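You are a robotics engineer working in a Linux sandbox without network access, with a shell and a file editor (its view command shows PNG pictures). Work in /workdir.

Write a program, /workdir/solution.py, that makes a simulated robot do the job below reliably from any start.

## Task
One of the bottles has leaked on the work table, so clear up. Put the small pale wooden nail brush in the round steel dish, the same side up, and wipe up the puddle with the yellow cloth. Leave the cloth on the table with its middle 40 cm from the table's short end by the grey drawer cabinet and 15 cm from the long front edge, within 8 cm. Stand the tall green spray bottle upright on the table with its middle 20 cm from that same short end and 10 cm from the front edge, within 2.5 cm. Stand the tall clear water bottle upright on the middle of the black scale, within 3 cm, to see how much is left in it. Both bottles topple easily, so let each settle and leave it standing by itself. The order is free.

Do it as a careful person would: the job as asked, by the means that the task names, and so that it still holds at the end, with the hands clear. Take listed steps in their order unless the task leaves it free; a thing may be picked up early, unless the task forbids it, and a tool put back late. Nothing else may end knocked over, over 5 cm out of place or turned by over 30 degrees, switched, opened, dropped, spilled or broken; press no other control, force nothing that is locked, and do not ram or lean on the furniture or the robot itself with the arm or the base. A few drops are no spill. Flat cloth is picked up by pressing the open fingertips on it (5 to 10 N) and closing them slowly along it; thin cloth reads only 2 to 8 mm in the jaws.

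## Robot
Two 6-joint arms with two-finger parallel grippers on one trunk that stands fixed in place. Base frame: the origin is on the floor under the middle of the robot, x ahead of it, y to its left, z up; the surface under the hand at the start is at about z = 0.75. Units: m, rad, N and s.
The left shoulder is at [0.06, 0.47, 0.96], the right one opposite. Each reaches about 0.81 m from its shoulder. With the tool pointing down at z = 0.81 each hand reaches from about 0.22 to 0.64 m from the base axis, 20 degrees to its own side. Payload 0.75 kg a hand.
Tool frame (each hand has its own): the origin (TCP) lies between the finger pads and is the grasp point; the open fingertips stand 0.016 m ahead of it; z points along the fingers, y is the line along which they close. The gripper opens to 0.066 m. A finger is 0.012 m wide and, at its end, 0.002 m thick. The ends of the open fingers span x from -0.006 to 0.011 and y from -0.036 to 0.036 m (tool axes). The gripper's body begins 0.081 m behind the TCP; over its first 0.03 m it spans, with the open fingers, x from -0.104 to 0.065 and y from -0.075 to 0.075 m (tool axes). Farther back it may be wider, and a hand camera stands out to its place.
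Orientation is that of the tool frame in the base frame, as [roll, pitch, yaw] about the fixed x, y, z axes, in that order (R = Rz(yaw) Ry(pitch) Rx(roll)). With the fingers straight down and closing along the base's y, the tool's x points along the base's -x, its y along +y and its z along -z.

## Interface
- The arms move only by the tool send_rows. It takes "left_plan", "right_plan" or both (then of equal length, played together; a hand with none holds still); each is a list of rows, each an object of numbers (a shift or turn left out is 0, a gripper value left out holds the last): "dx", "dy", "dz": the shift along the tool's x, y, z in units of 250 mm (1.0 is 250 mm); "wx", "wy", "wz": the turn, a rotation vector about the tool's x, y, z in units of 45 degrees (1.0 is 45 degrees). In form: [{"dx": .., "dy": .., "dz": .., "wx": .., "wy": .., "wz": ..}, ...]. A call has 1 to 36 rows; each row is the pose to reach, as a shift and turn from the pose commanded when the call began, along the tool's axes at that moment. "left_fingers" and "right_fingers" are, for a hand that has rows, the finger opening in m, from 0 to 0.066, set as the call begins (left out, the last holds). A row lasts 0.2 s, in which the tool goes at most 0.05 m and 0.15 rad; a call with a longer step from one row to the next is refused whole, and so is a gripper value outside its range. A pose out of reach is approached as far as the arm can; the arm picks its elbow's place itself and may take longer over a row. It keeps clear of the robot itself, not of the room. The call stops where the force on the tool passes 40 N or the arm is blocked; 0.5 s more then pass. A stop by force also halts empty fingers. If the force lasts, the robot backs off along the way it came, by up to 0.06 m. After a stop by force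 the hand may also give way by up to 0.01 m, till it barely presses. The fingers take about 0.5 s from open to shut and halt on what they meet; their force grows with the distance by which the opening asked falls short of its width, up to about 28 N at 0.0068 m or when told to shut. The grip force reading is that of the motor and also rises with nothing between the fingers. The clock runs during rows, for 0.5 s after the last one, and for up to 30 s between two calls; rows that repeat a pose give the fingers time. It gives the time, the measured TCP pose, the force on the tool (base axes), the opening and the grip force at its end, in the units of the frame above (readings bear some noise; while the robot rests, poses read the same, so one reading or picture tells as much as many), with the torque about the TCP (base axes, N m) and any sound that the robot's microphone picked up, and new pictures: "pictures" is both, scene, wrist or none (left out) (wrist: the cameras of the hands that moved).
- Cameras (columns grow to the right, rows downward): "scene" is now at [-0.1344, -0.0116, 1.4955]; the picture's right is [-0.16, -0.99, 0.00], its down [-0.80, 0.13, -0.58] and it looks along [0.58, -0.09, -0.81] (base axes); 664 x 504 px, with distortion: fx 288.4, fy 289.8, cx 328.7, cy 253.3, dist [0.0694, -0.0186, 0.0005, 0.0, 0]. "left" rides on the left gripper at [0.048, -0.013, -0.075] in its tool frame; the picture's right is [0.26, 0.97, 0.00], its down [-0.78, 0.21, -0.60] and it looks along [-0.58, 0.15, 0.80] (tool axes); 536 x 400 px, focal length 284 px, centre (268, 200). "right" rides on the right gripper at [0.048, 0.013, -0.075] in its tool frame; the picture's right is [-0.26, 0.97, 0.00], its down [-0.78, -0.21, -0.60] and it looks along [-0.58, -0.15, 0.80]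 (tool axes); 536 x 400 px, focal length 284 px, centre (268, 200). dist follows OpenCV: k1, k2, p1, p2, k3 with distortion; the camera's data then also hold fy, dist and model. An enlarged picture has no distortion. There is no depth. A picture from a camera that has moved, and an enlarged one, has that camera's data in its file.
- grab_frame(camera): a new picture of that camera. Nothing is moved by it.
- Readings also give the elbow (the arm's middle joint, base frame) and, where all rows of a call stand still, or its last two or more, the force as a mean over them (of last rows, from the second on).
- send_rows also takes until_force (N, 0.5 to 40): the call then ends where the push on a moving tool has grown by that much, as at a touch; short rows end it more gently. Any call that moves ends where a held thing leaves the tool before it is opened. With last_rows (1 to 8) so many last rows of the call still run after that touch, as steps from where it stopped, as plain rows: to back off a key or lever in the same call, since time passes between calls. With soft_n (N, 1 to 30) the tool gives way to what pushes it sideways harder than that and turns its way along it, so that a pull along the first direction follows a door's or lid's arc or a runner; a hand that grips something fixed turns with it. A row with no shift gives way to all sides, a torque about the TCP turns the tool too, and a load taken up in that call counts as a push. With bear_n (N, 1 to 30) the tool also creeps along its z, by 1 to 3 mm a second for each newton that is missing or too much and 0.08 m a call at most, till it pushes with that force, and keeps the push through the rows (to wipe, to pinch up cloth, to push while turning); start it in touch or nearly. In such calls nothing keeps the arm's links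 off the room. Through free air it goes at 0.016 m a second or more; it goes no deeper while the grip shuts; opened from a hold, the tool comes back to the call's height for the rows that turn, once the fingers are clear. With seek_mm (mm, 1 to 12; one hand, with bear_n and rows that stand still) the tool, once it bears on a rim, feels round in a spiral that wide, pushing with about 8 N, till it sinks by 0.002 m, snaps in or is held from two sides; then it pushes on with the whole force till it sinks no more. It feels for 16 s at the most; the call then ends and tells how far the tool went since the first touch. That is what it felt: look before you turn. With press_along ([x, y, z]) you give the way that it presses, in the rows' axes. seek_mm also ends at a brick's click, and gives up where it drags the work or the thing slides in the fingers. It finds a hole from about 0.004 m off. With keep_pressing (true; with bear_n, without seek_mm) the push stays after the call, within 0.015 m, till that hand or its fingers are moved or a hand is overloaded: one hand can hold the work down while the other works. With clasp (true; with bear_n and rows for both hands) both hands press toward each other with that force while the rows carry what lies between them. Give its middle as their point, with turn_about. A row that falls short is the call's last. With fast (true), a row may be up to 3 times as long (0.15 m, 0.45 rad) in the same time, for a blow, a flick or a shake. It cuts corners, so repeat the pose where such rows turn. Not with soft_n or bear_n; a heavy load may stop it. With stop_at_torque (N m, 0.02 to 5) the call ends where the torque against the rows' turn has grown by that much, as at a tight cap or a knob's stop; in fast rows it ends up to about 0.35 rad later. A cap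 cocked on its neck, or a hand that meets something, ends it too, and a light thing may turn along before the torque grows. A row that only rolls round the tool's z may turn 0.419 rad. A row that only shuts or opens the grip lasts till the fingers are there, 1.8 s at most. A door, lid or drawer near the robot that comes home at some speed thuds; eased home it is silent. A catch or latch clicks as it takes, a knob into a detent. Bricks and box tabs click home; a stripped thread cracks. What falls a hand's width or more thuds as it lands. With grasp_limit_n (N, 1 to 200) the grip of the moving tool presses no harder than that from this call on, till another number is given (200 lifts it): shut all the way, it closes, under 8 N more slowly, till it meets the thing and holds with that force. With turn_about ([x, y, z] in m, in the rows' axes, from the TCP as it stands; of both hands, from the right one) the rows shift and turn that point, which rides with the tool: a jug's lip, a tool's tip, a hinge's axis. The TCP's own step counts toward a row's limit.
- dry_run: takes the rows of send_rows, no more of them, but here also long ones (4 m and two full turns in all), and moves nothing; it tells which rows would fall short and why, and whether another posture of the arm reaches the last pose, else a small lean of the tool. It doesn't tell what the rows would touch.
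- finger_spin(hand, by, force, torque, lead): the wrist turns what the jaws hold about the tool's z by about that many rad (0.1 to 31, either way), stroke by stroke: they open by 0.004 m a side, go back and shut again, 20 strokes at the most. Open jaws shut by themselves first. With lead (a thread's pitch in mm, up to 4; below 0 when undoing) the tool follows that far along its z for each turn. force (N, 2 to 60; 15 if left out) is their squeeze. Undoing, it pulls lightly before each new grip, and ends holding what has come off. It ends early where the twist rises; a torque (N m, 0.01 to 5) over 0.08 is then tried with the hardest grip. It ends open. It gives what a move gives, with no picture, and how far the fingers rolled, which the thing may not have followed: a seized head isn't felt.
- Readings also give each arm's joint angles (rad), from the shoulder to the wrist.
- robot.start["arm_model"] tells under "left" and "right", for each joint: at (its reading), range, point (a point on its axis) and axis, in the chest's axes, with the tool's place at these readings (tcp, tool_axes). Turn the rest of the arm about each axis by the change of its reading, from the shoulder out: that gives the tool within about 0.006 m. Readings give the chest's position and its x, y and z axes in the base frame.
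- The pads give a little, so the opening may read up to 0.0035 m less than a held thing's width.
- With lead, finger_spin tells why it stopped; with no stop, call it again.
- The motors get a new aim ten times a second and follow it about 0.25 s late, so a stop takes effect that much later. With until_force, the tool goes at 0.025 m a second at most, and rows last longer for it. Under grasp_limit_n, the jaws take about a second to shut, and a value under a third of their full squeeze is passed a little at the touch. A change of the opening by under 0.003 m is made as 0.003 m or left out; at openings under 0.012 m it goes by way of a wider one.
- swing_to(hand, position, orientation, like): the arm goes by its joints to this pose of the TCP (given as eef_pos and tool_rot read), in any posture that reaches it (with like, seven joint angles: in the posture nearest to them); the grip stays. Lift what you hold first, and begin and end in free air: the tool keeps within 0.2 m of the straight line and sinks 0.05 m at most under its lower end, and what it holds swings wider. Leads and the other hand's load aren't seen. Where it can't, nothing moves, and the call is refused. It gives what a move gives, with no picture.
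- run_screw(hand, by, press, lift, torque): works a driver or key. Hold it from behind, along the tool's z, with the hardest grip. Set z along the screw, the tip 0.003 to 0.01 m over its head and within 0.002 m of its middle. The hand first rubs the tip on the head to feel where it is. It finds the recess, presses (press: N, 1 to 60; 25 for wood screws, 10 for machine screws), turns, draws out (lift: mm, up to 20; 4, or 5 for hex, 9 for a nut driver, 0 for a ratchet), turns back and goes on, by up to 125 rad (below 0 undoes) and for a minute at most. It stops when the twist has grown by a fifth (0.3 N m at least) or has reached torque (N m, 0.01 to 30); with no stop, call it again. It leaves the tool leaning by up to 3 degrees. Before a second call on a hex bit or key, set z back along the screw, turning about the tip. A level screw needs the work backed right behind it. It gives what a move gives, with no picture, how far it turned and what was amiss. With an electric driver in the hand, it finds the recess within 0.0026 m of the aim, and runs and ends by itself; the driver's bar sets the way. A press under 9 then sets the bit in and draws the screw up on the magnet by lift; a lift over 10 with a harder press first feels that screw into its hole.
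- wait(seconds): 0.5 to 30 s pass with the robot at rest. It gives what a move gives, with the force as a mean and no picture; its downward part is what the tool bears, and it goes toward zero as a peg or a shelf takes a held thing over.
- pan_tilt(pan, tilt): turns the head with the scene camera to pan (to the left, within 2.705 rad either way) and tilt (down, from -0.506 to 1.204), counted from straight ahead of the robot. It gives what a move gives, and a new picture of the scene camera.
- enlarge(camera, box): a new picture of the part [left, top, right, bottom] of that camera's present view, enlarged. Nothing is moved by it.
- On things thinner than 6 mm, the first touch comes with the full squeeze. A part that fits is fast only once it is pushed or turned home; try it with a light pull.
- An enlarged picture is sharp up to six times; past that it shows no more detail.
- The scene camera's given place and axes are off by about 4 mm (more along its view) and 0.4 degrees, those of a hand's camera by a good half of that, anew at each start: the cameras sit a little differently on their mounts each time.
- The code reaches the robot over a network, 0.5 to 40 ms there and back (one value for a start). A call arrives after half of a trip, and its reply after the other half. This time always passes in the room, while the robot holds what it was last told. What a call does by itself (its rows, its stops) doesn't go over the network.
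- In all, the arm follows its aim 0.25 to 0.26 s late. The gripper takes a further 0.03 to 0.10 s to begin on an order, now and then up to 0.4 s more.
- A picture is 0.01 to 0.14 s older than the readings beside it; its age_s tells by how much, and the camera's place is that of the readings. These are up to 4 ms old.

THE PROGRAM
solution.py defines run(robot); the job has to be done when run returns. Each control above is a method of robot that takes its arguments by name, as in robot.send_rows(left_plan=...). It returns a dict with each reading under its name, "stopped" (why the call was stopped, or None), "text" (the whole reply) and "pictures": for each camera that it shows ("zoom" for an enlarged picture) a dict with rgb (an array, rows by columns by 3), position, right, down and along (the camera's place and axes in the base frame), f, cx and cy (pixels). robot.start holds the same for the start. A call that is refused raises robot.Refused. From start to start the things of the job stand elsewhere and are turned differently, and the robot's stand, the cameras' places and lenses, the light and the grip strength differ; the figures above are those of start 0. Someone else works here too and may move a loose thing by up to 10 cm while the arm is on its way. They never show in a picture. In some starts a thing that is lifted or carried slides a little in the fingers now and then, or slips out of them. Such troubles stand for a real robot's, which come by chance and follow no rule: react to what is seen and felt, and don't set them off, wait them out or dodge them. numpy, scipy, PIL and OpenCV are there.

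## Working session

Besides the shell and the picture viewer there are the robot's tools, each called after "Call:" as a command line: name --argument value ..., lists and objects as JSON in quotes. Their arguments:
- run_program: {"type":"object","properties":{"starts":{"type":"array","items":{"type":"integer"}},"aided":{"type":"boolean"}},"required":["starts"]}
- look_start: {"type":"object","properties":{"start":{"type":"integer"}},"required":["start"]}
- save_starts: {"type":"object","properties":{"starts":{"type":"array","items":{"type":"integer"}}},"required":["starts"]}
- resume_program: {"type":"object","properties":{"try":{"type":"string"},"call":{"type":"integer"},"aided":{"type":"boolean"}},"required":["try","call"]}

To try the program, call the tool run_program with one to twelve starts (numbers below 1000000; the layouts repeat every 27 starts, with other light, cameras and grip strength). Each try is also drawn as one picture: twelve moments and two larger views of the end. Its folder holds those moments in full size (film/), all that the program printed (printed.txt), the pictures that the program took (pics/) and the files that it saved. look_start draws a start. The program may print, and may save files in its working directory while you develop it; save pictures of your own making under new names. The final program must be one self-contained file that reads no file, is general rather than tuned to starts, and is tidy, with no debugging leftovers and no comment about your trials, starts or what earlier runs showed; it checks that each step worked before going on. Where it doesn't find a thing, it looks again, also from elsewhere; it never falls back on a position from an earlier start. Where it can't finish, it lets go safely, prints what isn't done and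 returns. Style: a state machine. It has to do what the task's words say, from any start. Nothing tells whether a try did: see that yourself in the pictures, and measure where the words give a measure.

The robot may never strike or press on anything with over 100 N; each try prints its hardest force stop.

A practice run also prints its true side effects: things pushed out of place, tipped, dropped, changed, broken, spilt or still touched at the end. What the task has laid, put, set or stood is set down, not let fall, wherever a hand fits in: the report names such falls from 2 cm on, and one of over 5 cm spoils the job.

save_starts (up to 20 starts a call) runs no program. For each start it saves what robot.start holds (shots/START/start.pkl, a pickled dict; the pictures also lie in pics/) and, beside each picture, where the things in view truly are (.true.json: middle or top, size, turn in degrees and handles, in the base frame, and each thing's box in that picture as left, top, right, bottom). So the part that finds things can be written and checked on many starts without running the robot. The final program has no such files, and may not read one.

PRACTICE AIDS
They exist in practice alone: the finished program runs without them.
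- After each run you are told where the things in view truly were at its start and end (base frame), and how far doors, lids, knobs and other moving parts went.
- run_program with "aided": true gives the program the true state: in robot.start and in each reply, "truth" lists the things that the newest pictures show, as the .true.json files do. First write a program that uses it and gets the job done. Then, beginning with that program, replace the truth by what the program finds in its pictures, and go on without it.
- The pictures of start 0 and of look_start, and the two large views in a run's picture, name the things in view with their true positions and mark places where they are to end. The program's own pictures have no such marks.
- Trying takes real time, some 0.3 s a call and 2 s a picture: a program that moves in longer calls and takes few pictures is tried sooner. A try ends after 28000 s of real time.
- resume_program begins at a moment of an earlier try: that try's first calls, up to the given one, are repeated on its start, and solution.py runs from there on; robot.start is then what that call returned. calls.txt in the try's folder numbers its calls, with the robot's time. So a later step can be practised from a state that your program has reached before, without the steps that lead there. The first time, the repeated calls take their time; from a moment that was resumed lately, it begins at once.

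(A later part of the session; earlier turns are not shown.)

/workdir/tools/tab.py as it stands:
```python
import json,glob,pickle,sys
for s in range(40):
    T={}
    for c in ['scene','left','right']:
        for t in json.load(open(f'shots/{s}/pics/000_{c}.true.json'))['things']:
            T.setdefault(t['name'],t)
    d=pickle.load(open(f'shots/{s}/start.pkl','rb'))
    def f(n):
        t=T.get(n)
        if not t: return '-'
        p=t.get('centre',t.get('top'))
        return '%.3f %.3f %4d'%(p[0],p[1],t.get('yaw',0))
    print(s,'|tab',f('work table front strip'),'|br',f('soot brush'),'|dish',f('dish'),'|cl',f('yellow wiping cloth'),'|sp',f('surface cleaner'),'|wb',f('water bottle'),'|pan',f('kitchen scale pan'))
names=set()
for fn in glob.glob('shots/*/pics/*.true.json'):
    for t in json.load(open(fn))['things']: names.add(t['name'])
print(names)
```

```bash
cd /workdir && cat src/5_job.py exp/shim.py tools/build.py
```

```text
# ----------------------------------------------------------------------------------------- job

SPRAY_PLACE, CLOTH_PLACE = (0.20, 0.10), (0.40, 0.15)       # from the short end, from the front edge
# where the hands look from for what the head does not see: side, x, y, heading, lean
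LOOKOUTS = (('left', 0.42, 0.14, 1.57, 0.0), ('left', 0.36, 0.26, -3.0, 0.35),
            ('left', 0.42, 0.36, -0.2, 0.0), ('left', 0.30, 0.12, -0.3, 0.0),
            ('right', 0.30, -0.22, 0.3, 0.0), ('left', 0.25, 0.40, -1.2, 0.0))
MOST_TRIES = 7                  # for each thing
MOST_WIPES = 6


class Job:
    """The state machine. Each state is a method that returns the next state."""

    def __init__(self, robot):
        self.link = Link(robot)
        self.arms = {side: Arm(self.link, side) for side in ('left', 'right')}
        self.head = None
        self.chart = None           # the head camera's view at the last survey
        self.table = None
        self.things = {}            # by kind, as last seen
        self.cloth = None           # the points of the table under the cloth
        self.puddle = None          # the points of the puddle as first seen
        self.wet = None             # the points that are still to be wiped
        self.move = None            # the move under way
        self.holding = False
        self.tries = Counter()

    def run(self):
        state = self.survey
        while state:
            trace('state', state.__name__)
            try:
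                state = state()
            except Trouble as trouble:
                print(f'{state.__name__}: {trouble}')
                self.tries['trouble'] += 1
                state = self.recover if self.tries['trouble'] < 25 else self.finish()

    # what is known

    def others(self, kind):
        return [thing for thing in self.things.values() if thing.kind is not kind]

    def goal_of(self, kind):
        """Where the foot of a thing belongs, or None if that place has not been seen."""
        if kind is WATER and SCALE in self.things:
            scale = self.things[SCALE]
            away = direction(scale.yaw) * np.sign(np.cos(scale.yaw))
            return scale.foot + PAN_OFFSET * away + SCALE.seat * UP
        if kind is BRUSH and DISH in self.things:
            return self.things[DISH].foot + DISH.seat * UP
        if kind in (SPRAY, CLOTH) and self.table:
            return self.table.spot(*(SPRAY_PLACE if kind is SPRAY else CLOTH_PLACE))
        return None

    def is_in_place(self, kind):
        goal = self.goal_of(kind)
        if kind is CLOTH:
            return goal is not None and self.cloth is not None and apart(self.cloth.mean(axis=0), goal) < 0.05
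        tolerance = {WATER: 0.015, SPRAY: 0.015, BRUSH: 0.022}[kind]
        return goal is not None and kind in self.things and apart(self.things[kind].foot, goal) < tolerance

    def is_dry(self):
        return self.wet is not None and not len(self.wet)

    def views(self):
        """The head camera's view, then for as long as more are asked for, the hands' views."""
        yield self.chart
        for side, x, y, heading, lean in LOOKOUTS:
            for arm in self.arms.values():
                if arm.side != side:
                    arm.park()
            self.arms[side].travel(Pose.of_tool([x, y, TRAVEL_Z], heading, lean))
            view, located = self.arms[side].look(self.chart)
            if located:
                yield view

    def find_things(self, view):
        """Adds what a view shows of the things that are still missing."""
        def find(kind, finder):
            thing = self.things.get(kind) or finder()
            if thing:
                self.things[kind] = thing

        find(SCALE, lambda: find_thing(view, SCALE))
        find(WATER, lambda: find_thing(view, WATER, self.things.get(SCALE)))
        find(SPRAY, lambda: find_thing(view, SPRAY))
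        rest = view.without(self.things[kind] for kind in (WATER, SPRAY) if kind in self.things)
        find(DISH, lambda: find_dish(rest))
        find(BRUSH, lambda: find_thing(rest, BRUSH, self.things.get(DISH)))
        if self.cloth is None:
            self.cloth = find_cloth(rest)
        if self.puddle is None:
            spots = find_liquid(view.without(self.things.values()))
            if spots and len(spots[0]) * FINE.cell ** 2 > 0.0008:
                self.puddle = self.wet = spots[0]

    def find_table(self, view):
        """The short end from the head camera's view; the front edge, which the deck can hide from
        the head, from a hand's."""
        end = find_edge(self.chart, np.array([0.42, 0.22, TABLE_Z]), np.pi / 2, 0.36)
        if end is None or view is self.chart:
            return
        inward = end[1] - np.pi / 2
        front = find_edge(view, at_height([0.42, view.position[1] + 0.05 * np.sign(view.axes[2, 1])], TABLE_Z),
                          inward + np.pi, 0.16)
        if front:
            self.table = Table(end[0] + ((front[0] - end[0]) @ direction(inward)) * direction(inward), inward)
            trace('table', self.table)

    def check_unmoved(self, held=None):
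        before = self.chart.without([held] if held else [])
        if uncovered(before, self.head.look()):
            raise Trouble('something on the table has been moved')

    # states: looking and deciding

    def survey(self):
        for arm in self.arms.values():
            arm.rise()
        for arm in self.arms.values():
            arm.park()
        self.head = self.head or Head(self.link)
        self.chart = self.head.look()
        self.things, self.cloth = {}, None
        for view in self.views():
            self.find_things(view)
            if not self.table:
                self.find_table(view)
            if len(self.things) == 5 and self.table and self.cloth is not None and self.puddle is not None:
                break
        trace('things', {t.kind.name: (t.foot, np.degrees(t.yaw)) for t in self.things.values()})
        return self.choose

    def choose(self):
        waiting = [kind for kind in (WATER, BRUSH, SPRAY)
                   if kind in self.things and self.goal_of(kind) is not None
                   and not self.is_in_place(kind) and self.tries[kind] < MOST_TRIES]
        for plan, kind in product((self.plan_direct, self.plan_staging), waiting):
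            self.move = plan(kind)
            if self.move:
                self.tries[self.move.thing.kind] += 1
                return self.approach
        cloth_left = not self.is_in_place(CLOTH) or (not self.is_dry() and self.tries['wipe'] < MOST_WIPES)
        if cloth_left and self.cloth is not None and self.table and self.tries[CLOTH] < MOST_TRIES:
            goal = self.goal_of(CLOTH)
            strokes = self.strokes(self.puddle) if self.puddle is not None else [goal]
            self.move = plan_wipe(self.arms.values(), self.cloth, strokes[::4], goal, self.others(CLOTH))
            if self.move:
                self.tries[CLOTH] += 1
                return self.pinch
        return self.finish

    def plan_direct(self, kind):
        return plan_move(self.arms.values(), self.things[kind], self.goal_of(kind), self.others(kind))

    def plan_staging(self, kind):
        """A move to a free spot, of the thing itself or of one in its way, after which it can be
        taken to its goal."""
        arms, goal = self.arms.values(), self.goal_of(kind)
        spots = free_spots(self.chart, self.table, np.zeros((0, 3)) if self.is_dry() or self.puddle is None
                           else self.puddle) if self.table else []
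        for mover in dict.fromkeys((kind, SPRAY, BRUSH, WATER)):
            if mover not in self.things or self.tries[mover] >= MOST_TRIES:
                continue
            thing, found = self.things[mover], []
            onward = goal if mover is kind else thing.foot
            ranked = sorted(((cost + 2 * apart(spot, thing.foot) + apart(spot, onward), spot)
                             for spot, cost in spots if 0.04 < apart(spot, thing.foot) < 0.3),
                            key=lambda entry: entry[0])
            for cost, spot in ranked:
                first = plan_move(arms, thing, spot, self.others(mover))
                if first:
                    then = {**self.things, mover: first.goal}
                    second = plan_move(arms, then.pop(kind), goal, then.values())
                    if second:
                        found.append((cost + first.cost + second.cost, first))
                if len(found) == 12:
                    break
            if found:
                return min(found, key=lambda entry: entry[0])[1]
        return None

    # states: moving a bottle or the brush

    def arrive(self):
        """Brings the hand down to where it looks at the thing, unless something has been moved."""
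        arm = self.move.arm
        trace('move', self.move.thing.kind.name, arm.side, self.move.grasp.p, self.move.grasp.heading,
              np.arccos(-self.move.grasp.R[2, 2]), self.move.release.p, self.move.release.heading, len(self.move.route), self.move.cost)
        for other in self.arms.values():
            if other is not arm:
                other.park()
        high, looking, _, _ = way_down(arm, self.move.grasp)
        arm.travel(high, fingers=self.move.thing.kind.opening)
        arm.look(self.chart)
        self.check_unmoved()
        arm.move(looking)

    def refit(self):
        """Finds the thing in the hand's view and shifts the grasp with it; returns by how much."""
        move = self.move
        score, thing = fitted(move.arm.look(self.chart)[0], move.thing)
        shift = apart(thing.foot, move.thing.foot)
        trace('refit', score, (thing.foot - move.thing.foot) * 1e3, np.degrees(thing.yaw - move.thing.yaw))
        if score < 0.4 or shift > 0.015 or abs(thing.yaw - move.thing.yaw) > 0.25:
            raise Trouble(f'the {thing.kind.name} is no longer where it was')
        self.move = replace(move, thing=thing, grasp=Pose(thing.placed(thing.kind.grip),
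                                                          about_z(thing.yaw - move.thing.yaw) @ move.grasp.R))
        return shift

    def approach(self):
        arm = self.move.arm
        self.arrive()
        self.refit()
        for _ in range(3):
            arm.settle_at(way_down(arm, self.move.grasp)[2], 0.004)
            self.refit()
            arm.settle_at(self.move.grasp)
            self.refit()
            if apart(arm.pose.p, self.move.grasp.p) < 0.005:
                return self.grasp
        raise Trouble(f'the hand does not get square over the {self.move.thing.kind.name}')

    def grasp(self):
        arm, kind = self.move.arm, self.move.thing.kind
        arm.stay(1.0, fingers=0.0, grasp_limit_n=15)
        arm.stay(0.4, fingers=0.0, grasp_limit_n=200)
        self.check_grip()
        self.holding = True
        return self.carry

    def check_grip(self):
        arm, kind = self.move.arm, self.move.thing.kind
        if abs(arm.gap - kind.grip_width) > 0.006:
            raise Trouble(f'the {kind.name} is not in the fingers')

    def carry(self):
        """Lifts the thing a little and takes it along in short stretches, each of which starts
        from the measured pose, so that it stays at its height."""
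        arm, route = self.move.arm, self.move.route
        lifted = Pose(at_height(arm.pose.p, route[0].p[2]), arm.pose.R)
        for _ in range(4):
            arm.glide(lifted)
            self.check_grip()
            if arm.pose.p[2] > lifted.p[2] - 0.003:
                break
        for pose in in_steps([lifted, *route[1:]], 0.05, 0.4):
            arm.glide(pose)
            self.check_grip()
        return self.set_down

    def set_down(self):
        arm, move = self.move.arm, self.move
        arm.look(self.chart)
        try:
            self.check_unmoved(move.thing)
        except Trouble:
            self.take_back()
            raise
        arm.glide(move.route[-1])
        arm.touch_down(3)
        trace('down', (arm.pose.p - move.release.p) * 1e3)
        self.let_go()
        return self.survey

    def take_back(self):
        arm = self.move.arm
        for pose in in_steps(self.move.route[::-1], 0.05, 0.4):
            arm.glide(pose)
            self.check_grip()

    def let_go(self):
        """Loosens the fingers, lets the thing settle between them, and withdraws along them."""
        arm, kind = self.move.arm, self.move.thing.kind
        arm.stay(1.2, fingers=min(kind.grip_width + 0.01, kind.opening))
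        self.holding = False
        arm.stay(1.0, fingers=kind.opening)
        high, looking, short, _ = way_down(arm, arm.pose)
        arm.move(short, pace=SLOW)
        arm.move(looking, high)

    # states: the cloth

    def strokes(self, wet):
        """A spiral out from the middle of the wet points, kept off the deck and the table's edge."""
        middle = wet.mean(axis=0)
        size = np.clip(np.percentile(apart(wet, middle), 95), 0.02, 0.05)
        angles = np.arange(0.0, 5 * np.pi, 0.25)
        spiral = middle + np.array([min(angle / (3 * np.pi), 1.0) * size * direction(angle) for angle in angles])
        spiral += np.maximum(0.035 - self.table.from_front(spiral), 0.0)[:, None] * direction(self.table.inward)
        spiral[:, 0] = np.maximum(spiral[:, 0], DECK_FRONT + 0.03)
        return spiral

    def pinch(self):
        arm, grasp = self.move.arm, self.move.grasp
        self.arrive()
        arm.settle_at(grasp.raised(0.012), 0.004)
        view = arm.look(self.chart)[0]
        under = view.sample(view.mask('cloth'), at_height(grasp.p, TABLE_Z) + rings((0.0, 0.01, 0.01))[None])
        trace('under', under.mean())
        if under.mean() < 0.5:
            raise Trouble('the cloth is no longer where it was')
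        arm.touch_down(6)
        arm.stay(2.0, fingers=0.0, grasp_limit_n=20, bear_n=6)
        arm.stay(0.4, fingers=0.0, grasp_limit_n=200)
        self.holding = True
        arm.move(arm.pose.raised(0.05), self.move.route[0], pace=SLOW)
        self.check_cloth()
        if self.wet is None or self.is_dry():
            return self.lay_down
        arm.move(*self.move.route[1:], pace=SLOW)
        return self.wipe

    def check_cloth(self):
        """The cloth hangs from the fingers if it fills the hand's view just ahead of them."""
        arm = self.move.arm
        view, pose = arm.look(self.chart)[0], arm.pose
        ahead = pose.p + (rings((0.03, 0.012, 0.02), x=0.02) @ pose.R.T)[None]
        share = view.sample(view.mask('cloth'), ahead).mean()
        trace('cloth', share, arm.gap)
        if share < 0.3 or arm.gap < 0.0008:
            self.holding = False
            raise Trouble('the cloth is not in the fingers')

    def lower_cloth(self, point):
        arm, axes = self.move.arm, self.move.release.R
        arm.move(Pose(at_height(point, self.move.route[-1].p[2]), axes), pace=SLOW)
        self.check_cloth()
        arm.settle_at(Pose(at_height(point, PINCH_Z + 0.015), axes), 0.006)

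    def wipe(self):
        """Lays the cloth on the liquid to soak, then rubs it round."""
        arm, strokes = self.move.arm, self.strokes(self.wet)
        self.tries['wipe'] += 1
        self.lower_cloth(strokes[0])
        arm.touch_down(5)
        for part in np.array_split(strokes, 3):
            pose = arm.pose
            path = [Pose(at_height(point, pose.p[2]), self.move.release.R) for point in part]
            arm.follow(in_steps([pose, *path], 0.014, 0.1), bear_n=5)
        return self.inspect

    def inspect(self):
        """Holds the cloth aside and looks for what is left of the puddle."""
        arm, middle = self.move.arm, self.puddle.mean(axis=0)
        lifted = Pose(at_height(arm.pose.p, self.move.route[-1].p[2]), self.move.release.R)
        aside = Pose(at_height(middle + 0.16 * direction(self.table.inward), lifted.p[2]), lifted.R)
        arm.move(lifted, arm.drawn_in(aside), pace=SLOW)
        self.check_cloth()
        spots = [spot for spot in find_liquid(self.head.look().without(self.things.values()))
                 if apart(spot.mean(axis=0), middle) < 0.11]
        self.wet = np.vstack([np.zeros((0, 3))] + spots)
        trace('wet', [(len(s), s.mean(axis=0)) for s in spots])
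        return self.wipe if spots and self.tries['wipe'] < MOST_WIPES else self.lay_down

    def lay_down(self):
        arm = self.move.arm
        self.lower_cloth(self.move.goal.foot)
        arm.touch_down(3)
        self.let_go()
        return self.survey

    # states: after trouble, and the end

    def recover(self):
        """Sets down what is still held, frees the fingers and leaves the things at rest."""
        if self.move:
            arm, kind = self.move.arm, self.move.thing.kind
            held = self.holding and (kind is CLOTH or abs(arm.gap - kind.grip_width) < 0.006)
            self.holding = False
            if held:
                if kind is CLOTH:
                    arm.move(Pose(at_height(arm.pose.p, min(arm.pose.p[2], PINCH_Z + 0.04)), arm.pose.R), pace=SLOW)
                arm.touch_down(3)
            if arm.pose.p[2] < TRAVEL_Z - 0.02:
                self.let_go()
        return self.survey

    def finish(self):
        for arm in self.arms.values():
            with suppress(Trouble):
                arm.park()
        undone = [f'the {kind.name} is not in its place' for kind in (BRUSH, SPRAY, WATER, CLOTH)
                  if not self.is_in_place(kind)]
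        if not self.is_dry():
            undone.append('the puddle is not wiped up')
        print('Not done: ' + '; '.join(undone) + '.' if undone else 'The job is done.')


def run(robot):
    Job(robot).run()


# ---- development shim
import pickle as _pickle, time as _time
_LOG, _TRACE, _T = [], [], {}
np.set_printoptions(precision=4, suppress=True, linewidth=250, legacy='1.25')
def trace(*a):
    _TRACE.append('%d %s' % (len(_LOG) - 1, ' '.join('%.3f' % x if isinstance(x, (float, np.floating)) else str(x) for x in a)))
_call = Link.__call__
def _logged(self, control, **k):
    o = _call(self, control, **k)
    d = {a: b for a, b in o.items() if a != 'text'}
    _LOG.append((control, k, d))
    if o.get('stopped'): trace('STOPPED', o['stopped'])
    snd = [l for l in o.get('text', '').splitlines() if 'sound' in l.lower() or 'heard' in l.lower()]
    if snd: trace('SOUND', snd)
    tr = o.get('truth')
    for t in (tr['things'] if isinstance(tr, dict) else tr or []):
        if t['name'] in ('soot brush', 'surface cleaner', 'water bottle', 'yellow wiping cloth', 'kitchen scale', 'dish'):
            c = np.array(t.get('centre', t.get('top')))
            if t['name'] not in _T or np.linalg.norm(c - _T[t['name']]) > 0.0025:
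                _T[t['name']] = c; trace('TRUTH', t['name'], c, t.get('yaw'), t.get('tilt'), t.get('foot_top_z'))
    return o
Link.__call__ = _logged
_print = print
def print(*a):
    trace('PRINT', *a); _print(len(_LOG) - 1, *a)
def run(robot):
    _LOG.append(('start', {}, dict(robot.start))); t0 = _time.process_time()
    try:
        Job(robot).run()
    finally:
        trace('cpu', _time.process_time() - t0)
        open('trace.txt', 'w').write('\n'.join(_TRACE) + '\n')
        for e in _LOG:
            for p in e[2].get('pictures', {}).values():
                if 'rgb' in p: p['jpg'] = cv2.imencode('.jpg', p.pop('rgb'), [cv2.IMWRITE_JPEG_QUALITY, 97, cv2.IMWRITE_JPEG_SAMPLING_FACTOR, cv2.IMWRITE_JPEG_SAMPLING_FACTOR_444])[1]
        _pickle.dump(_LOG, open('log.pkl', 'wb'))
import sys,glob,ast
src=''.join(open(f).read() for f in sorted(glob.glob('/workdir/src/[0-9]*.py')))
if 'final' in sys.argv:
    lines=src.split('\n'); drop=set()
    for n in ast.walk(ast.parse(src)):
        if isinstance(n,ast.Expr) and isinstance(n.value,ast.Call) and getattr(n.value.func,'id','')=='trace': drop|=set(range(n.lineno-1,n.end_lineno))
    src='\n'.join(l for i,l in enumerate(lines) if i not in drop)
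else:
    src+=open('/workdir/exp/shim.py').read()+''.join(open(f).read() for f in sys.argv[1:])
compile(src,'solution.py','exec'); open('/workdir/solution.py','w').write(src); print(len(src.split('\n')),'lines')
```

```bash
cd /workdir && python tools/build.py && python tools/tab.py 2>/dev/null | head -40
```

```text
1291 lines
0 |tab 0.350 -0.140  -90 |br 0.438 0.143   25 |dish 0.614 0.338   39 |cl 0.598 0.128    0 |sp 0.370 -0.065    0 |wb 0.390 -0.180  -90 |pan 0.378 -0.340  -90
1 |tab - |br 0.473 0.116   73 |dish 0.646 0.428   74 |cl 0.648 0.228    0 |sp 0.339 -0.049    0 |wb 0.440 -0.080  -90 |pan 0.428 -0.240  -90
2 |tab 0.400 -0.090  -90 |br 0.442 0.144   45 |dish 0.613 0.396   34 |cl 0.648 0.178    0 |sp 0.440 -0.058    0 |wb 0.440 -0.130  -90 |pan 0.428 -0.290  -90
3 |tab 0.350 -0.140  -90 |br 0.425 0.109   48 |dish 0.640 0.318    3 |cl 0.598 0.128    0 |sp 0.281 -0.148    0 |wb 0.390 -0.180  -90 |pan 0.378 -0.340  -90
4 |tab 0.350 -0.090  -90 |br 0.310 0.183 -151 |dish 0.499 0.377 -155 |cl 0.598 0.178    0 |sp 0.419 -0.051    0 |wb 0.390 -0.130  -90 |pan 0.378 -0.290  -90
5 |tab 0.400 -0.040  -90 |br 0.450 0.133  112 |dish 0.553 0.432  142 |cl 0.648 0.228    0 |sp 0.331 0.010    0 |wb 0.440 -0.080  -90 |pan 0.428 -0.240  -90
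6 |tab 0.350 -0.040  -90 |br 0.300 0.287 -143 |dish 0.507 0.452  -76 |cl 0.598 0.228    0 |sp 0.428 0.091    0 |wb 0.390 -0.080  -90 |pan 0.378 -0.240  -90
7 |tab 0.350 -0.090  -90 |br 0.346 0.210   86 |dish 0.568 0.386  -79 |cl 0.598 0.178    0 |sp 0.402 0.033    0 |wb 0.390 -0.130  -90 |pan 0.378 -0.290  -90
8 |tab - |br 0.282 0.138   33 |dish 0.552 0.336  139 |cl 0.598 0.128    0 |sp 0.289 -0.129    0 |wb 0.390 -0.180  -90 |pan 0.378 -0.340  -90
9 |tab 0.350 -0.090  -90 |br 0.355 0.178  147 |dish 0.544 0.390   68 |cl 0.598 0.178    0 |sp 0.341 -0.020    0 |wb 0.390 -0.130  -90 |pan 0.378 -0.290  -90
10 |tab 0.400 -0.090  -90 |br 0.418 0.231   43 |dish 0.671 0.377 -144 |cl 0.648 0.178    0 |sp 0.357 -0.030    0 |wb 0.440 -0.130  -90 |pan 0.428 -0.290  -90
11 |tab 0.350 -0.090  -90 |br 0.343 0.275 -169 |dish 0.483 0.389  -93 |cl 0.598 0.178    0 |sp 0.342 -0.028    0 |wb 0.390 -0.130  -90 |pan 0.378 -0.290  -90
12 |tab 0.350 -0.090  -90 |br 0.445 0.260  169 |dish 0.422 0.407 -179 |cl 0.598 0.178    0 |sp 0.414 -0.045    0 |wb 0.390 -0.130  -90 |pan 0.378 -0.290  -90
13 |tab 0.400 -0.040  -90 |br 0.493 0.151  132 |dish 0.545 0.401  -89 |cl 0.648 0.228    0 |sp 0.481 0.041    0 |wb 0.440 -0.080  -90 |pan 0.428 -0.240  -90
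14 |tab 0.400 -0.040  -90 |br 0.462 0.277 -154 |dish 0.629 0.429   59 |cl 0.648 0.228    0 |sp 0.421 0.011    0 |wb 0.440 -0.080  -90 |pan 0.428 -0.240  -90
15 |tab 0.400 -0.090  -90 |br 0.414 0.188   39 |dish 0.625 0.382 -121 |cl 0.648 0.178    0 |sp 0.435 -0.046    0 |wb 0.440 -0.130  -90 |pan 0.428 -0.290  -90
16 |tab 0.350 -0.140  -90 |br 0.445 0.137  104 |dish 0.480 0.310 -100 |cl 0.598 0.128    0 |sp 0.286 -0.139    0 |wb 0.390 -0.180  -90 |pan 0.378 -0.340  -90
17 |tab 0.300 -0.090  -90 |br 0.289 0.212  165 |dish 0.508 0.397 -150 |cl 0.548 0.178    0 |sp 0.369 0.018    0 |wb 0.340 -0.130  -90 |pan 0.328 -0.290  -90
18 |tab 0.350 -0.090  -90 |br 0.396 0.210 -160 |dish 0.500 0.388  -46 |cl 0.598 0.178    0 |sp 0.406 0.113    0 |wb 0.390 -0.130  -90 |pan 0.378 -0.290  -90
19 |tab 0.300 -0.040  -90 |br 0.290 0.292  -74 |dish 0.444 0.451  163 |cl 0.548 0.228    0 |sp 0.322 0.012    0 |wb 0.340 -0.080  -90 |pan 0.328 -0.240  -90
20 |tab 0.350 -0.040  -90 |br 0.292 0.228  172 |dish 0.590 0.443  -44 |cl 0.598 0.228    0 |sp 0.414 0.057    0 |wb 0.390 -0.080  -90 |pan 0.378 -0.240  -90
21 |tab 0.350 -0.140  -90 |br 0.385 0.022  -87 |dish 0.560 0.330   -6 |cl 0.598 0.128    0 |sp 0.429 -0.101    0 |wb 0.390 -0.180  -90 |pan 0.378 -0.340  -90
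22 |tab 0.300 -0.090  -90 |br 0.299 0.185  116 |dish 0.532 0.394 -154 |cl 0.548 0.178    0 |sp 0.381 0.091    0 |wb 0.340 -0.130  -90 |pan 0.328 -0.290  -90
23 |tab 0.400 -0.090  -90 |br 0.428 0.252  -12 |dish 0.669 0.410   98 |cl 0.648 0.178    0 |sp 0.494 0.084    0 |wb 0.440 -0.130  -90 |pan 0.428 -0.290  -90
24 |tab 0.400 -0.090  -90 |br 0.520 0.074   99 |dish 0.696 0.408   11 |cl 0.648 0.178    0 |sp 0.419 -0.057    0 |wb 0.440 -0.130  -90 |pan 0.428 -0.290  -90
25 |tab 0.350 -0.090  -90 |br 0.357 0.288  175 |dish 0.578 0.386  -65 |cl 0.598 0.178    0 |sp 0.419 -0.013    0 |wb 0.390 -0.130  -90 |pan 0.378 -0.290  -90
26 |tab 0.350 -0.040  -90 |br 0.383 0.302  -18 |dish 0.486 0.460   95 |cl 0.598 0.228    0 |sp 0.419 0.084    0 |wb 0.390 -0.080  -90 |pan 0.378 -0.240  -90
27 |tab 0.350 -0.140  -90 |br 0.438 0.143   25 |dish 0.614 0.338   39 |cl 0.598 0.128    0 |sp 0.370 -0.065    0 |wb 0.390 -0.180  -90 |pan 0.378 -0.340  -90
28 |tab - |br 0.473 0.116   73 |dish 0.646 0.428   74 |cl 0.648 0.228    0 |sp 0.339 -0.049    0 |wb 0.440 -0.080  -90 |pan 0.428 -0.240  -90
29 |tab 0.400 -0.090  -90 |br 0.442 0.144   45 |dish 0.613 0.396   34 |cl 0.648 0.178    0 |sp 0.440 -0.058    0 |wb 0.440 -0.130  -90 |pan 0.428 -0.290  -90
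30 |tab 0.350 -0.140  -90 |br 0.425 0.109   48 |dish 0.640 0.318    3 |cl 0.598 0.128    0 |sp 0.280 -0.148    0 |wb 0.390 -0.180  -90 |pan 0.378 -0.340  -90
31 |tab 0.350 -0.090  -90 |br 0.310 0.183 -151 |dish 0.499 0.377 -155 |cl 0.598 0.178    0 |sp 0.420 -0.051    0 |wb 0.390 -0.130  -90 |pan 0.378 -0.290  -90
32 |tab 0.400 -0.040  -90 |br 0.450 0.133  112 |dish 0.553 0.432  142 |cl 0.648 0.228    0 |sp 0.331 0.010    0 |wb 0.440 -0.080  -90 |pan 0.428 -0.240  -90
33 |tab 0.350 -0.040  -90 |br 0.300 0.287 -143 |dish 0.507 0.452  -76 |cl 0.598 0.228    0 |sp 0.428 0.091    0 |wb 0.390 -0.080  -90 |pan 0.378 -0.240  -90
34 |tab 0.350 -0.090  -90 |br 0.346 0.210   86 |dish 0.568 0.386  -79 |cl 0.598 0.178    0 |sp 0.402 0.033    0 |wb 0.390 -0.130  -90 |pan 0.378 -0.290  -90
35 |tab 0.350 -0.140  -90 |br 0.282 0.138   33 |dish 0.552 0.336  139 |cl 0.598 0.128    0 |sp 0.289 -0.129    0 |wb 0.390 -0.180  -90 |pan 0.378 -0.340  -90
36 |tab 0.350 -0.090  -90 |br 0.355 0.178  147 |dish 0.544 0.390   68 |cl 0.598 0.178    0 |sp 0.340 -0.020    0 |wb 0.390 -0.132  -90 |pan 0.378 -0.290  -90
37 |tab 0.400 -0.090  -90 |br 0.418 0.231   43 |dish 0.671 0.377 -144 |cl 0.648 0.178    0 |sp 0.357 -0.030    0 |wb 0.440 -0.130  -90 |pan 0.428 -0.290  -90
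38 |tab 0.350 -0.090  -90 |br 0.343 0.275 -169 |dish 0.483 0.389  -93 |cl 0.598 0.178    0 |sp 0.341 -0.030    0 |wb 0.390 -0.130  -90 |pan 0.378 -0.290  -90
39 |tab 0.350 -0.090  -90 |br 0.445 0.260  170 |dish 0.422 0.407 -179 |cl 0.598 0.178    0 |sp 0.415 -0.045    0 |wb 0.390 -0.130  -90 |pan 0.378 -0.290  -90
```

Call:
run_program --starts '[7]' --aided true

```text
start 7: the program ran to its end; ended at 873 s after 543 calls; force stops 0; side effects: none; picture: runs/010_start7/film.png
truly, at the start (base frame, m): soot brush middle [0.346, 0.21, 0.767], turned 86.0 degrees; dish top [0.568, 0.386, 0.764], turned -79.0 degrees; yellow wiping cloth middle [0.598, 0.178, 0.751], its own corners [[0.509, 0.271, 0.751], [0.504, 0.094, 0.752], [0.681, 0.087, 0.751], [0.687, 0.264, 0.751]], 100% lying open; work table front strip top [0.35, -0.09, 0.75], turned -90.0 degrees; surface cleaner middle [0.402, 0.033, 0.862], turned 0.0 degrees; water bottle middle [0.39, -0.13, 0.856], turned -90.0 degrees; kitchen scale pan top [0.378, -0.29, 0.768], turned -90.0 degrees; lid middle [0.39, -0.13, 0.96], turned -90.0 degrees; surface cleaner trigger middle [0.371, 0.033, 0.93], turned to -0.0 degrees (shut 0.0, open 20.0); aluminium block middle [0.522, -0.025, 0.76], turned -101.0 degrees; steel tag middle [0.527, -0.117, 0.755], turned -99.0 degrees; kitchen scale middle [0.36, -0.29, 0.759], turned -90.0 degrees; steel tag middle [0.527, -0.183, 0.755], turned -84.0 degrees; aluminium block middle [0.534, 0.043, 0.76], turned -63.0 degrees; brass disc middle [0.577, -0.107, 0.755], turned -90.0 degrees; steel tag middle [0.527, -0.249, 0.755], turned -73.0 degrees
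truly, at the end (base frame, m): soot brush middle [0.399, 0.171, 0.767], turned 78.0 degrees; dish top [0.568, 0.386, 0.764], turned -79.0 degrees; yellow wiping cloth middle [0.389, 0.072, 0.762], its own corners [[0.459, 0.133, 0.751], [0.365, 0.084, 0.752], [0.309, 0.065, 0.759], [0.397, 0.042, 0.752]], 35% lying open; work table front strip top [0.35, -0.09, 0.75], turned -90.0 degrees; surface cleaner middle [0.33, 0.267, 0.862], turned 17.0 degrees; water bottle middle [0.379, -0.291, 0.874], turned -90.0 degrees; kitchen scale pan top [0.378, -0.29, 0.768], turned -90.0 degrees; lid middle [0.379, -0.291, 0.978], turned -89.0 degrees; surface cleaner trigger middle [0.3, 0.258, 0.93], turned to -0.0 degrees (shut 0.0, open 20.0); tray side clamp middle [0.391, -0.685, 0.976], slid to 0.0 (shut 0.0, open 0.064); kitchen scale tare button middle [0.274, -0.345, 0.769], slid to -0.0 (shut 0.0, open 0.002); kitchen scale middle [0.36, -0.29, 0.759], turned -90.0 degrees; steel parts dish middle [0.568, 0.386, 0.771], turned -79.0 degrees
truly, parts that move: surface cleaner trigger turns from 0 (shut) to 20 (open) degrees: -0 at the start, -0 to -0 on the way, -0 at the end; kitchen scale tare button slides from 0 (shut) to 2 (open) mm: -0 at the start, -0 to -0 on the way, -0 at the end; tray side clamp slides from 0 (shut) to 64 (open) mm: 0 at the start, 0 to 0 on the way, 0 at the end; bath start button slides from 0 (shut) to 2 (open) mm: -0 at the start, -0 to -0 on the way, -0 at the end; bath lid turns from 0 (shut) to 100 (open) degrees: -0 at the start, -0 to -0 on the way, -0 at the end
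81 set_down: something on the table has been moved
86 recover: the left hand finds nothing to bear on
125 set_down: something on the table has been moved
130 recover: the left hand finds nothing to bear on
174 set_down: something on the table has been moved
179 recover: the left hand finds nothing to bear on
220 set_down: something on the table has been moved
225 recover: the left hand finds nothing to bear on
266 set_down: something on the table has been moved
271 recover: the left hand finds nothing to bear on
311 set_down: something on the table has been moved
316 recover: the left hand finds nothing to bear on
355 set_down: something on the table has been moved
417 approach: the water bottle is no longer where it was
432 approach: the water bottle is no longer where it was
447 approach: the water bottle is no longer where it was
462 approach: the water bottle is no longer where it was
477 approach: the water bottle is no longer where it was
492 approach: the water bottle is no longer where it was
543 Not done: the brush is not in its place; the water bottle is not in its place.
```

```bash
cd /workdir && ls runs/010_start7 | head && grep -v ' at ' runs/010_start7/trace.txt | cut -c1-220 | head -150
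```

```text
calls.txt
film
film.png
log.pkl
pics
printed.txt
solution.py
trace.txt
0 state survey
1 TRUTH soot brush [0.346 0.21  0.767] 86.000 0 [0.75, 0.784]
1 TRUTH dish [0.568 0.386 0.764] -79.000 None None
1 TRUTH yellow wiping cloth [0.598 0.178 0.751] None None None
1 TRUTH surface cleaner [0.402 0.033 0.862] 0.000 0 [0.75, 0.975]
1 TRUTH water bottle [ 0.39  -0.13   0.856] -90.000 0 [0.75, 0.963]
1 TRUTH kitchen scale [ 0.36  -0.29   0.759] -90.000 0 [0.75, 0.768]
7 find scale 0.904
7 find water bottle 0.793
7 find spray bottle 0.687
7 find dish 0.627
7 find brush 0.896
7 edge 0.878
9 marks 263
9 look left True [0.6433 0.1283 0.7299] [6.3239 0.0931 1.6269]
9 edge 0.878
9 edge 0.905
9 table Table(corner=array([0.2265, 0.4678, 0.75  ]), inward=-0.004363323129985774)
9 things {'scale': (array([ 0.3638, -0.2953,  0.75  ]), -0.12433133528472327), 'water bottle': (array([ 0.394 , -0.1348,  0.75  ]), 0.0), 'spray bottle': (array([0.4029, 0.0294, 0.75  ]), 0.6125546626254121), 'dish': (ar
9 state choose
9 state approach
9 move water bottle right [ 0.394  -0.1348  0.955 ] 0.524 0.000 [ 0.3758 -0.2953  0.973 ] 0.524 2 0.007
12 marks 238
12 look right True [2.3569 0.0779 2.2309] [-1.3249 -2.1653  3.2393]
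15 uncovered 0
17 marks 256
17 look right True [2.3283 0.1823 1.9823] [-1.0243 -1.9662  2.476 ]
17 refit 0.897 [0.9046 0.6413 0.    ] 0.000
20 marks 225
20 look right True [2.3933 0.17   1.8911] [-1.2858 -2.5047  2.3436]
20 refit 0.915 [-0.286  -0.1032  0.    ] 0.000
23 marks 180
23 look right True [2.387  0.1564 1.6154] [-1.1795 -2.9646  2.5612]
23 refit 0.918 [ 0.8198 -0.3412  0.    ] 0.000
23 state grasp
25 state carry
26 TRUTH water bottle [ 0.391 -0.135  0.881] -90.000 1 [0.774, 0.988]
27 TRUTH water bottle [ 0.391 -0.134  0.885] -89.000 1 [0.778, 0.992]
28 TRUTH water bottle [ 0.394 -0.131  0.895] -89.000 1 [0.788, 1.003]
29 TRUTH water bottle [ 0.388 -0.171  0.896] -89.000 1 [0.789, 1.004]
30 TRUTH water bottle [ 0.384 -0.211  0.897] -89.000 1 [0.789, 1.004]
31 TRUTH water bottle [ 0.378 -0.25   0.895] -89.000 1 [0.788, 1.002]
32 TRUTH water bottle [ 0.374 -0.289  0.896] -89.000 1 [0.788, 1.003]
32 state set_down
33 marks 274
33 look right True [2.4361 0.1558 1.5265] [ 0.3495 -3.3687  2.9007]
36 uncovered 0
37 TRUTH water bottle [ 0.371 -0.293  0.895] -89.000 1 [0.788, 1.003]
38 TRUTH water bottle [ 0.372 -0.293  0.882] -89.000 2 [0.774, 0.99]
39 TRUTH water bottle [ 0.374 -0.292  0.875] -89.000 3 [0.767, 0.984]
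40 down [-0.6705 -1.9446 -0.9993]
41 TRUTH water bottle [ 0.379 -0.291  0.875] -89.000 0 [0.768, 0.981]
44 state survey
48 find scale 0.625
48 find water bottle 0.782
48 find spray bottle 0.660
48 find dish 0.640
48 find brush 0.892
48 things {'scale': (array([0.2904, 0.5737, 0.75  ]), 47.47260133031236), 'water bottle': (array([ 0.4018, -0.3065,  0.75  ]), 0.0), 'spray bottle': (array([0.4029, 0.029 , 0.75  ]), -0.069683758635915), 'dish': (array([
48 state choose
48 state approach
48 move brush left [0.3485 0.2076 0.775 ] -1.642 0.000 [0.57  0.382 0.789] -1.042 2 0.488
50 marks 382
50 look left True [0.9531 0.1221 0.5608] [-0.7973 -0.8342  0.7995]
53 uncovered 0
55 marks 182
55 look left True [0.7574 0.1917 0.1191] [-0.6629 -0.8322  0.5971]
55 refit 0.936 [-0.2523 -0.0898  0.    ] -0.271
57 marks 148
57 look left True [0.7508 0.1383 0.1037] [-0.4082 -1.0068  0.1439]
57 refit 0.942 [-0.1516 -0.2449  0.    ] -0.187
61 marks 44
61 look left True [0.6886 0.3646 0.0718] [-0.836  -0.6684  1.0426]
61 refit 0.929 [0.6896 1.3427 0.    ] 1.306
61 state grasp
62 TRUTH soot brush [0.349 0.21  0.767] 85.000 0 [0.75, 0.784]
63 state carry
64 TRUTH soot brush [0.344 0.215 0.813] 85.000 2 [0.795, 0.831]
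65 TRUTH soot brush [0.348 0.211 0.829] 85.000 1 [0.811, 0.846]
66 TRUTH soot brush [0.388 0.236 0.841] 91.000 3 [0.822, 0.86]
67 TRUTH soot brush [0.423 0.267 0.828] 97.000 1 [0.81, 0.846]
68 TRUTH soot brush [0.46  0.297 0.826] 103.000 1 [0.809, 0.844]
69 TRUTH soot brush [0.496 0.325 0.827] 108.000 1 [0.809, 0.845]
70 TRUTH soot brush [0.534 0.353 0.829] 115.000 1 [0.81, 0.847]
71 TRUTH soot brush [0.572 0.383 0.827] 120.000 1 [0.809, 0.845]
71 state set_down
72 look left False [0.6886 0.3646 0.0718] [-0.836  -0.6684  1.0426]
75 uncovered 9.320
76 TRUTH soot brush [0.532 0.358 0.812] 115.000 1 [0.795, 0.83]
77 TRUTH soot brush [0.497 0.324 0.83 ] 109.000 1 [0.811, 0.848]
78 TRUTH soot brush [0.462 0.297 0.829] 103.000 1 [0.811, 0.847]
79 TRUTH soot brush [0.422 0.267 0.828] 97.000 1 [0.81, 0.847]
80 TRUTH soot brush [0.387 0.238 0.828] 92.000 1 [0.81, 0.846]
81 TRUTH soot brush [0.35  0.209 0.829] 86.000 1 [0.811, 0.847]
81 PRINT set_down: something on the table has been moved
81 state recover
82 TRUTH soot brush [0.354 0.205 0.82 ] 86.000 3 [0.801, 0.84]
83 TRUTH soot brush [0.353 0.205 0.808] 86.000 3 [0.788, 0.827]
84 TRUTH soot brush [0.353 0.205 0.796] 86.000 3 [0.776, 0.815]
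85 TRUTH soot brush [0.353 0.205 0.784] 86.000 3 [0.765, 0.803]
86 TRUTH soot brush [0.353 0.204 0.772] 86.000 3 [0.753, 0.791]
86 PRINT recover: the left hand finds nothing to bear on
86 state recover
87 TRUTH soot brush [0.353 0.205 0.767] 81.000 0 [0.75, 0.784]
90 state survey
94 find scale 0.624
94 find water bottle 0.782
94 find spray bottle 0.659
94 find dish 0.629
94 find brush 0.890
94 things {'scale': (array([0.2901, 0.574 , 0.75  ]), 47.094636407363005), 'water bottle': (array([ 0.402 , -0.3069,  0.75  ]), 0.0), 'spray bottle': (array([0.4029, 0.0289, 0.75  ]), -0.03558652323354176), 'dish': (arra
94 state choose
94 state approach
94 move brush left [0.3555 0.2032 0.775 ] -1.728 0.000 [0.57  0.382 0.789] -0.828 2 0.517
96 marks 356
96 look left True [0.9096 0.1503 0.6084] [-0.8741 -0.356   1.2574]
99 uncovered 0
101 marks 168
101 look left True [0.7258 0.147  0.1355] [-0.4974 -0.6212  0.3114]
101 refit 0.938 [ 0.0135 -0.4699  0.    ] 0.417
103 marks 160
103 look left True [0.7006 0.2529 0.1194] [-0.4228 -0.5482  0.61  ]
103 refit 0.935 [0.105  0.2884 0.    ] -0.219
105 marks 66
105 look left True [0.6794 0.2149 0.0162] [-0.5152 -0.4481  0.8025]
105 refit 0.910 [0.3763 0.3766 0.    ] 1.070
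105 state grasp
106 TRUTH soot brush [0.358 0.205 0.767] 81.000 0 [0.75, 0.784]
107 state carry
108 TRUTH soot brush [0.353 0.209 0.812] 81.000 2 [0.794, 0.83]
109 TRUTH soot brush [0.357 0.205 0.826] 81.000 0 [0.808, 0.843]
110 TRUTH soot brush [0.393 0.231 0.835] 89.000 2 [0.817, 0.853]
111 TRUTH soot brush [0.431 0.265 0.83 ] 98.000 1 [0.812, 0.848]
112 TRUTH soot brush [0.463 0.294 0.827] 107.000 0 [0.809, 0.844]
113 TRUTH soot brush [0.498 0.325 0.826] 115.000 0 [0.809, 0.843]
114 TRUTH soot brush [0.533 0.352 0.827] 124.000 1 [0.809, 0.844]
115 TRUTH soot brush [0.57  0.384 0.826] 133.000 0 [0.809, 0.843]
115 state set_down
116 look left False [0.6794 0.2149 0.0162] [-0.5152 -0.4481  0.8025]
119 uncovered 8.960
120 TRUTH soot brush [0.533 0.357 0.811] 125.000 1 [0.793, 0.829]
121 TRUTH soot brush [0.499 0.325 0.827] 115.000 1 [0.81, 0.844]
122 TRUTH soot brush [0.462 0.294 0.828] 107.000 1 [0.81, 0.845]
123 TRUTH soot brush [0.429 0.266 0.826] 98.000 1 [0.809, 0.844]
124 TRUTH soot brush [0.391 0.236 0.827] 89.000 0 [0.809, 0.844]
125 TRUTH soot brush [0.359 0.206 0.827] 81.000 0 [0.81, 0.844]
125 PRINT set_down: something on the table has been moved
125 state recover
126 TRUTH soot brush [0.362 0.202 0.817] 81.000 2 [0.799, 0.835]
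127 TRUTH soot brush [0.362 0.202 0.805] 81.000 2 [0.786, 0.823]
```

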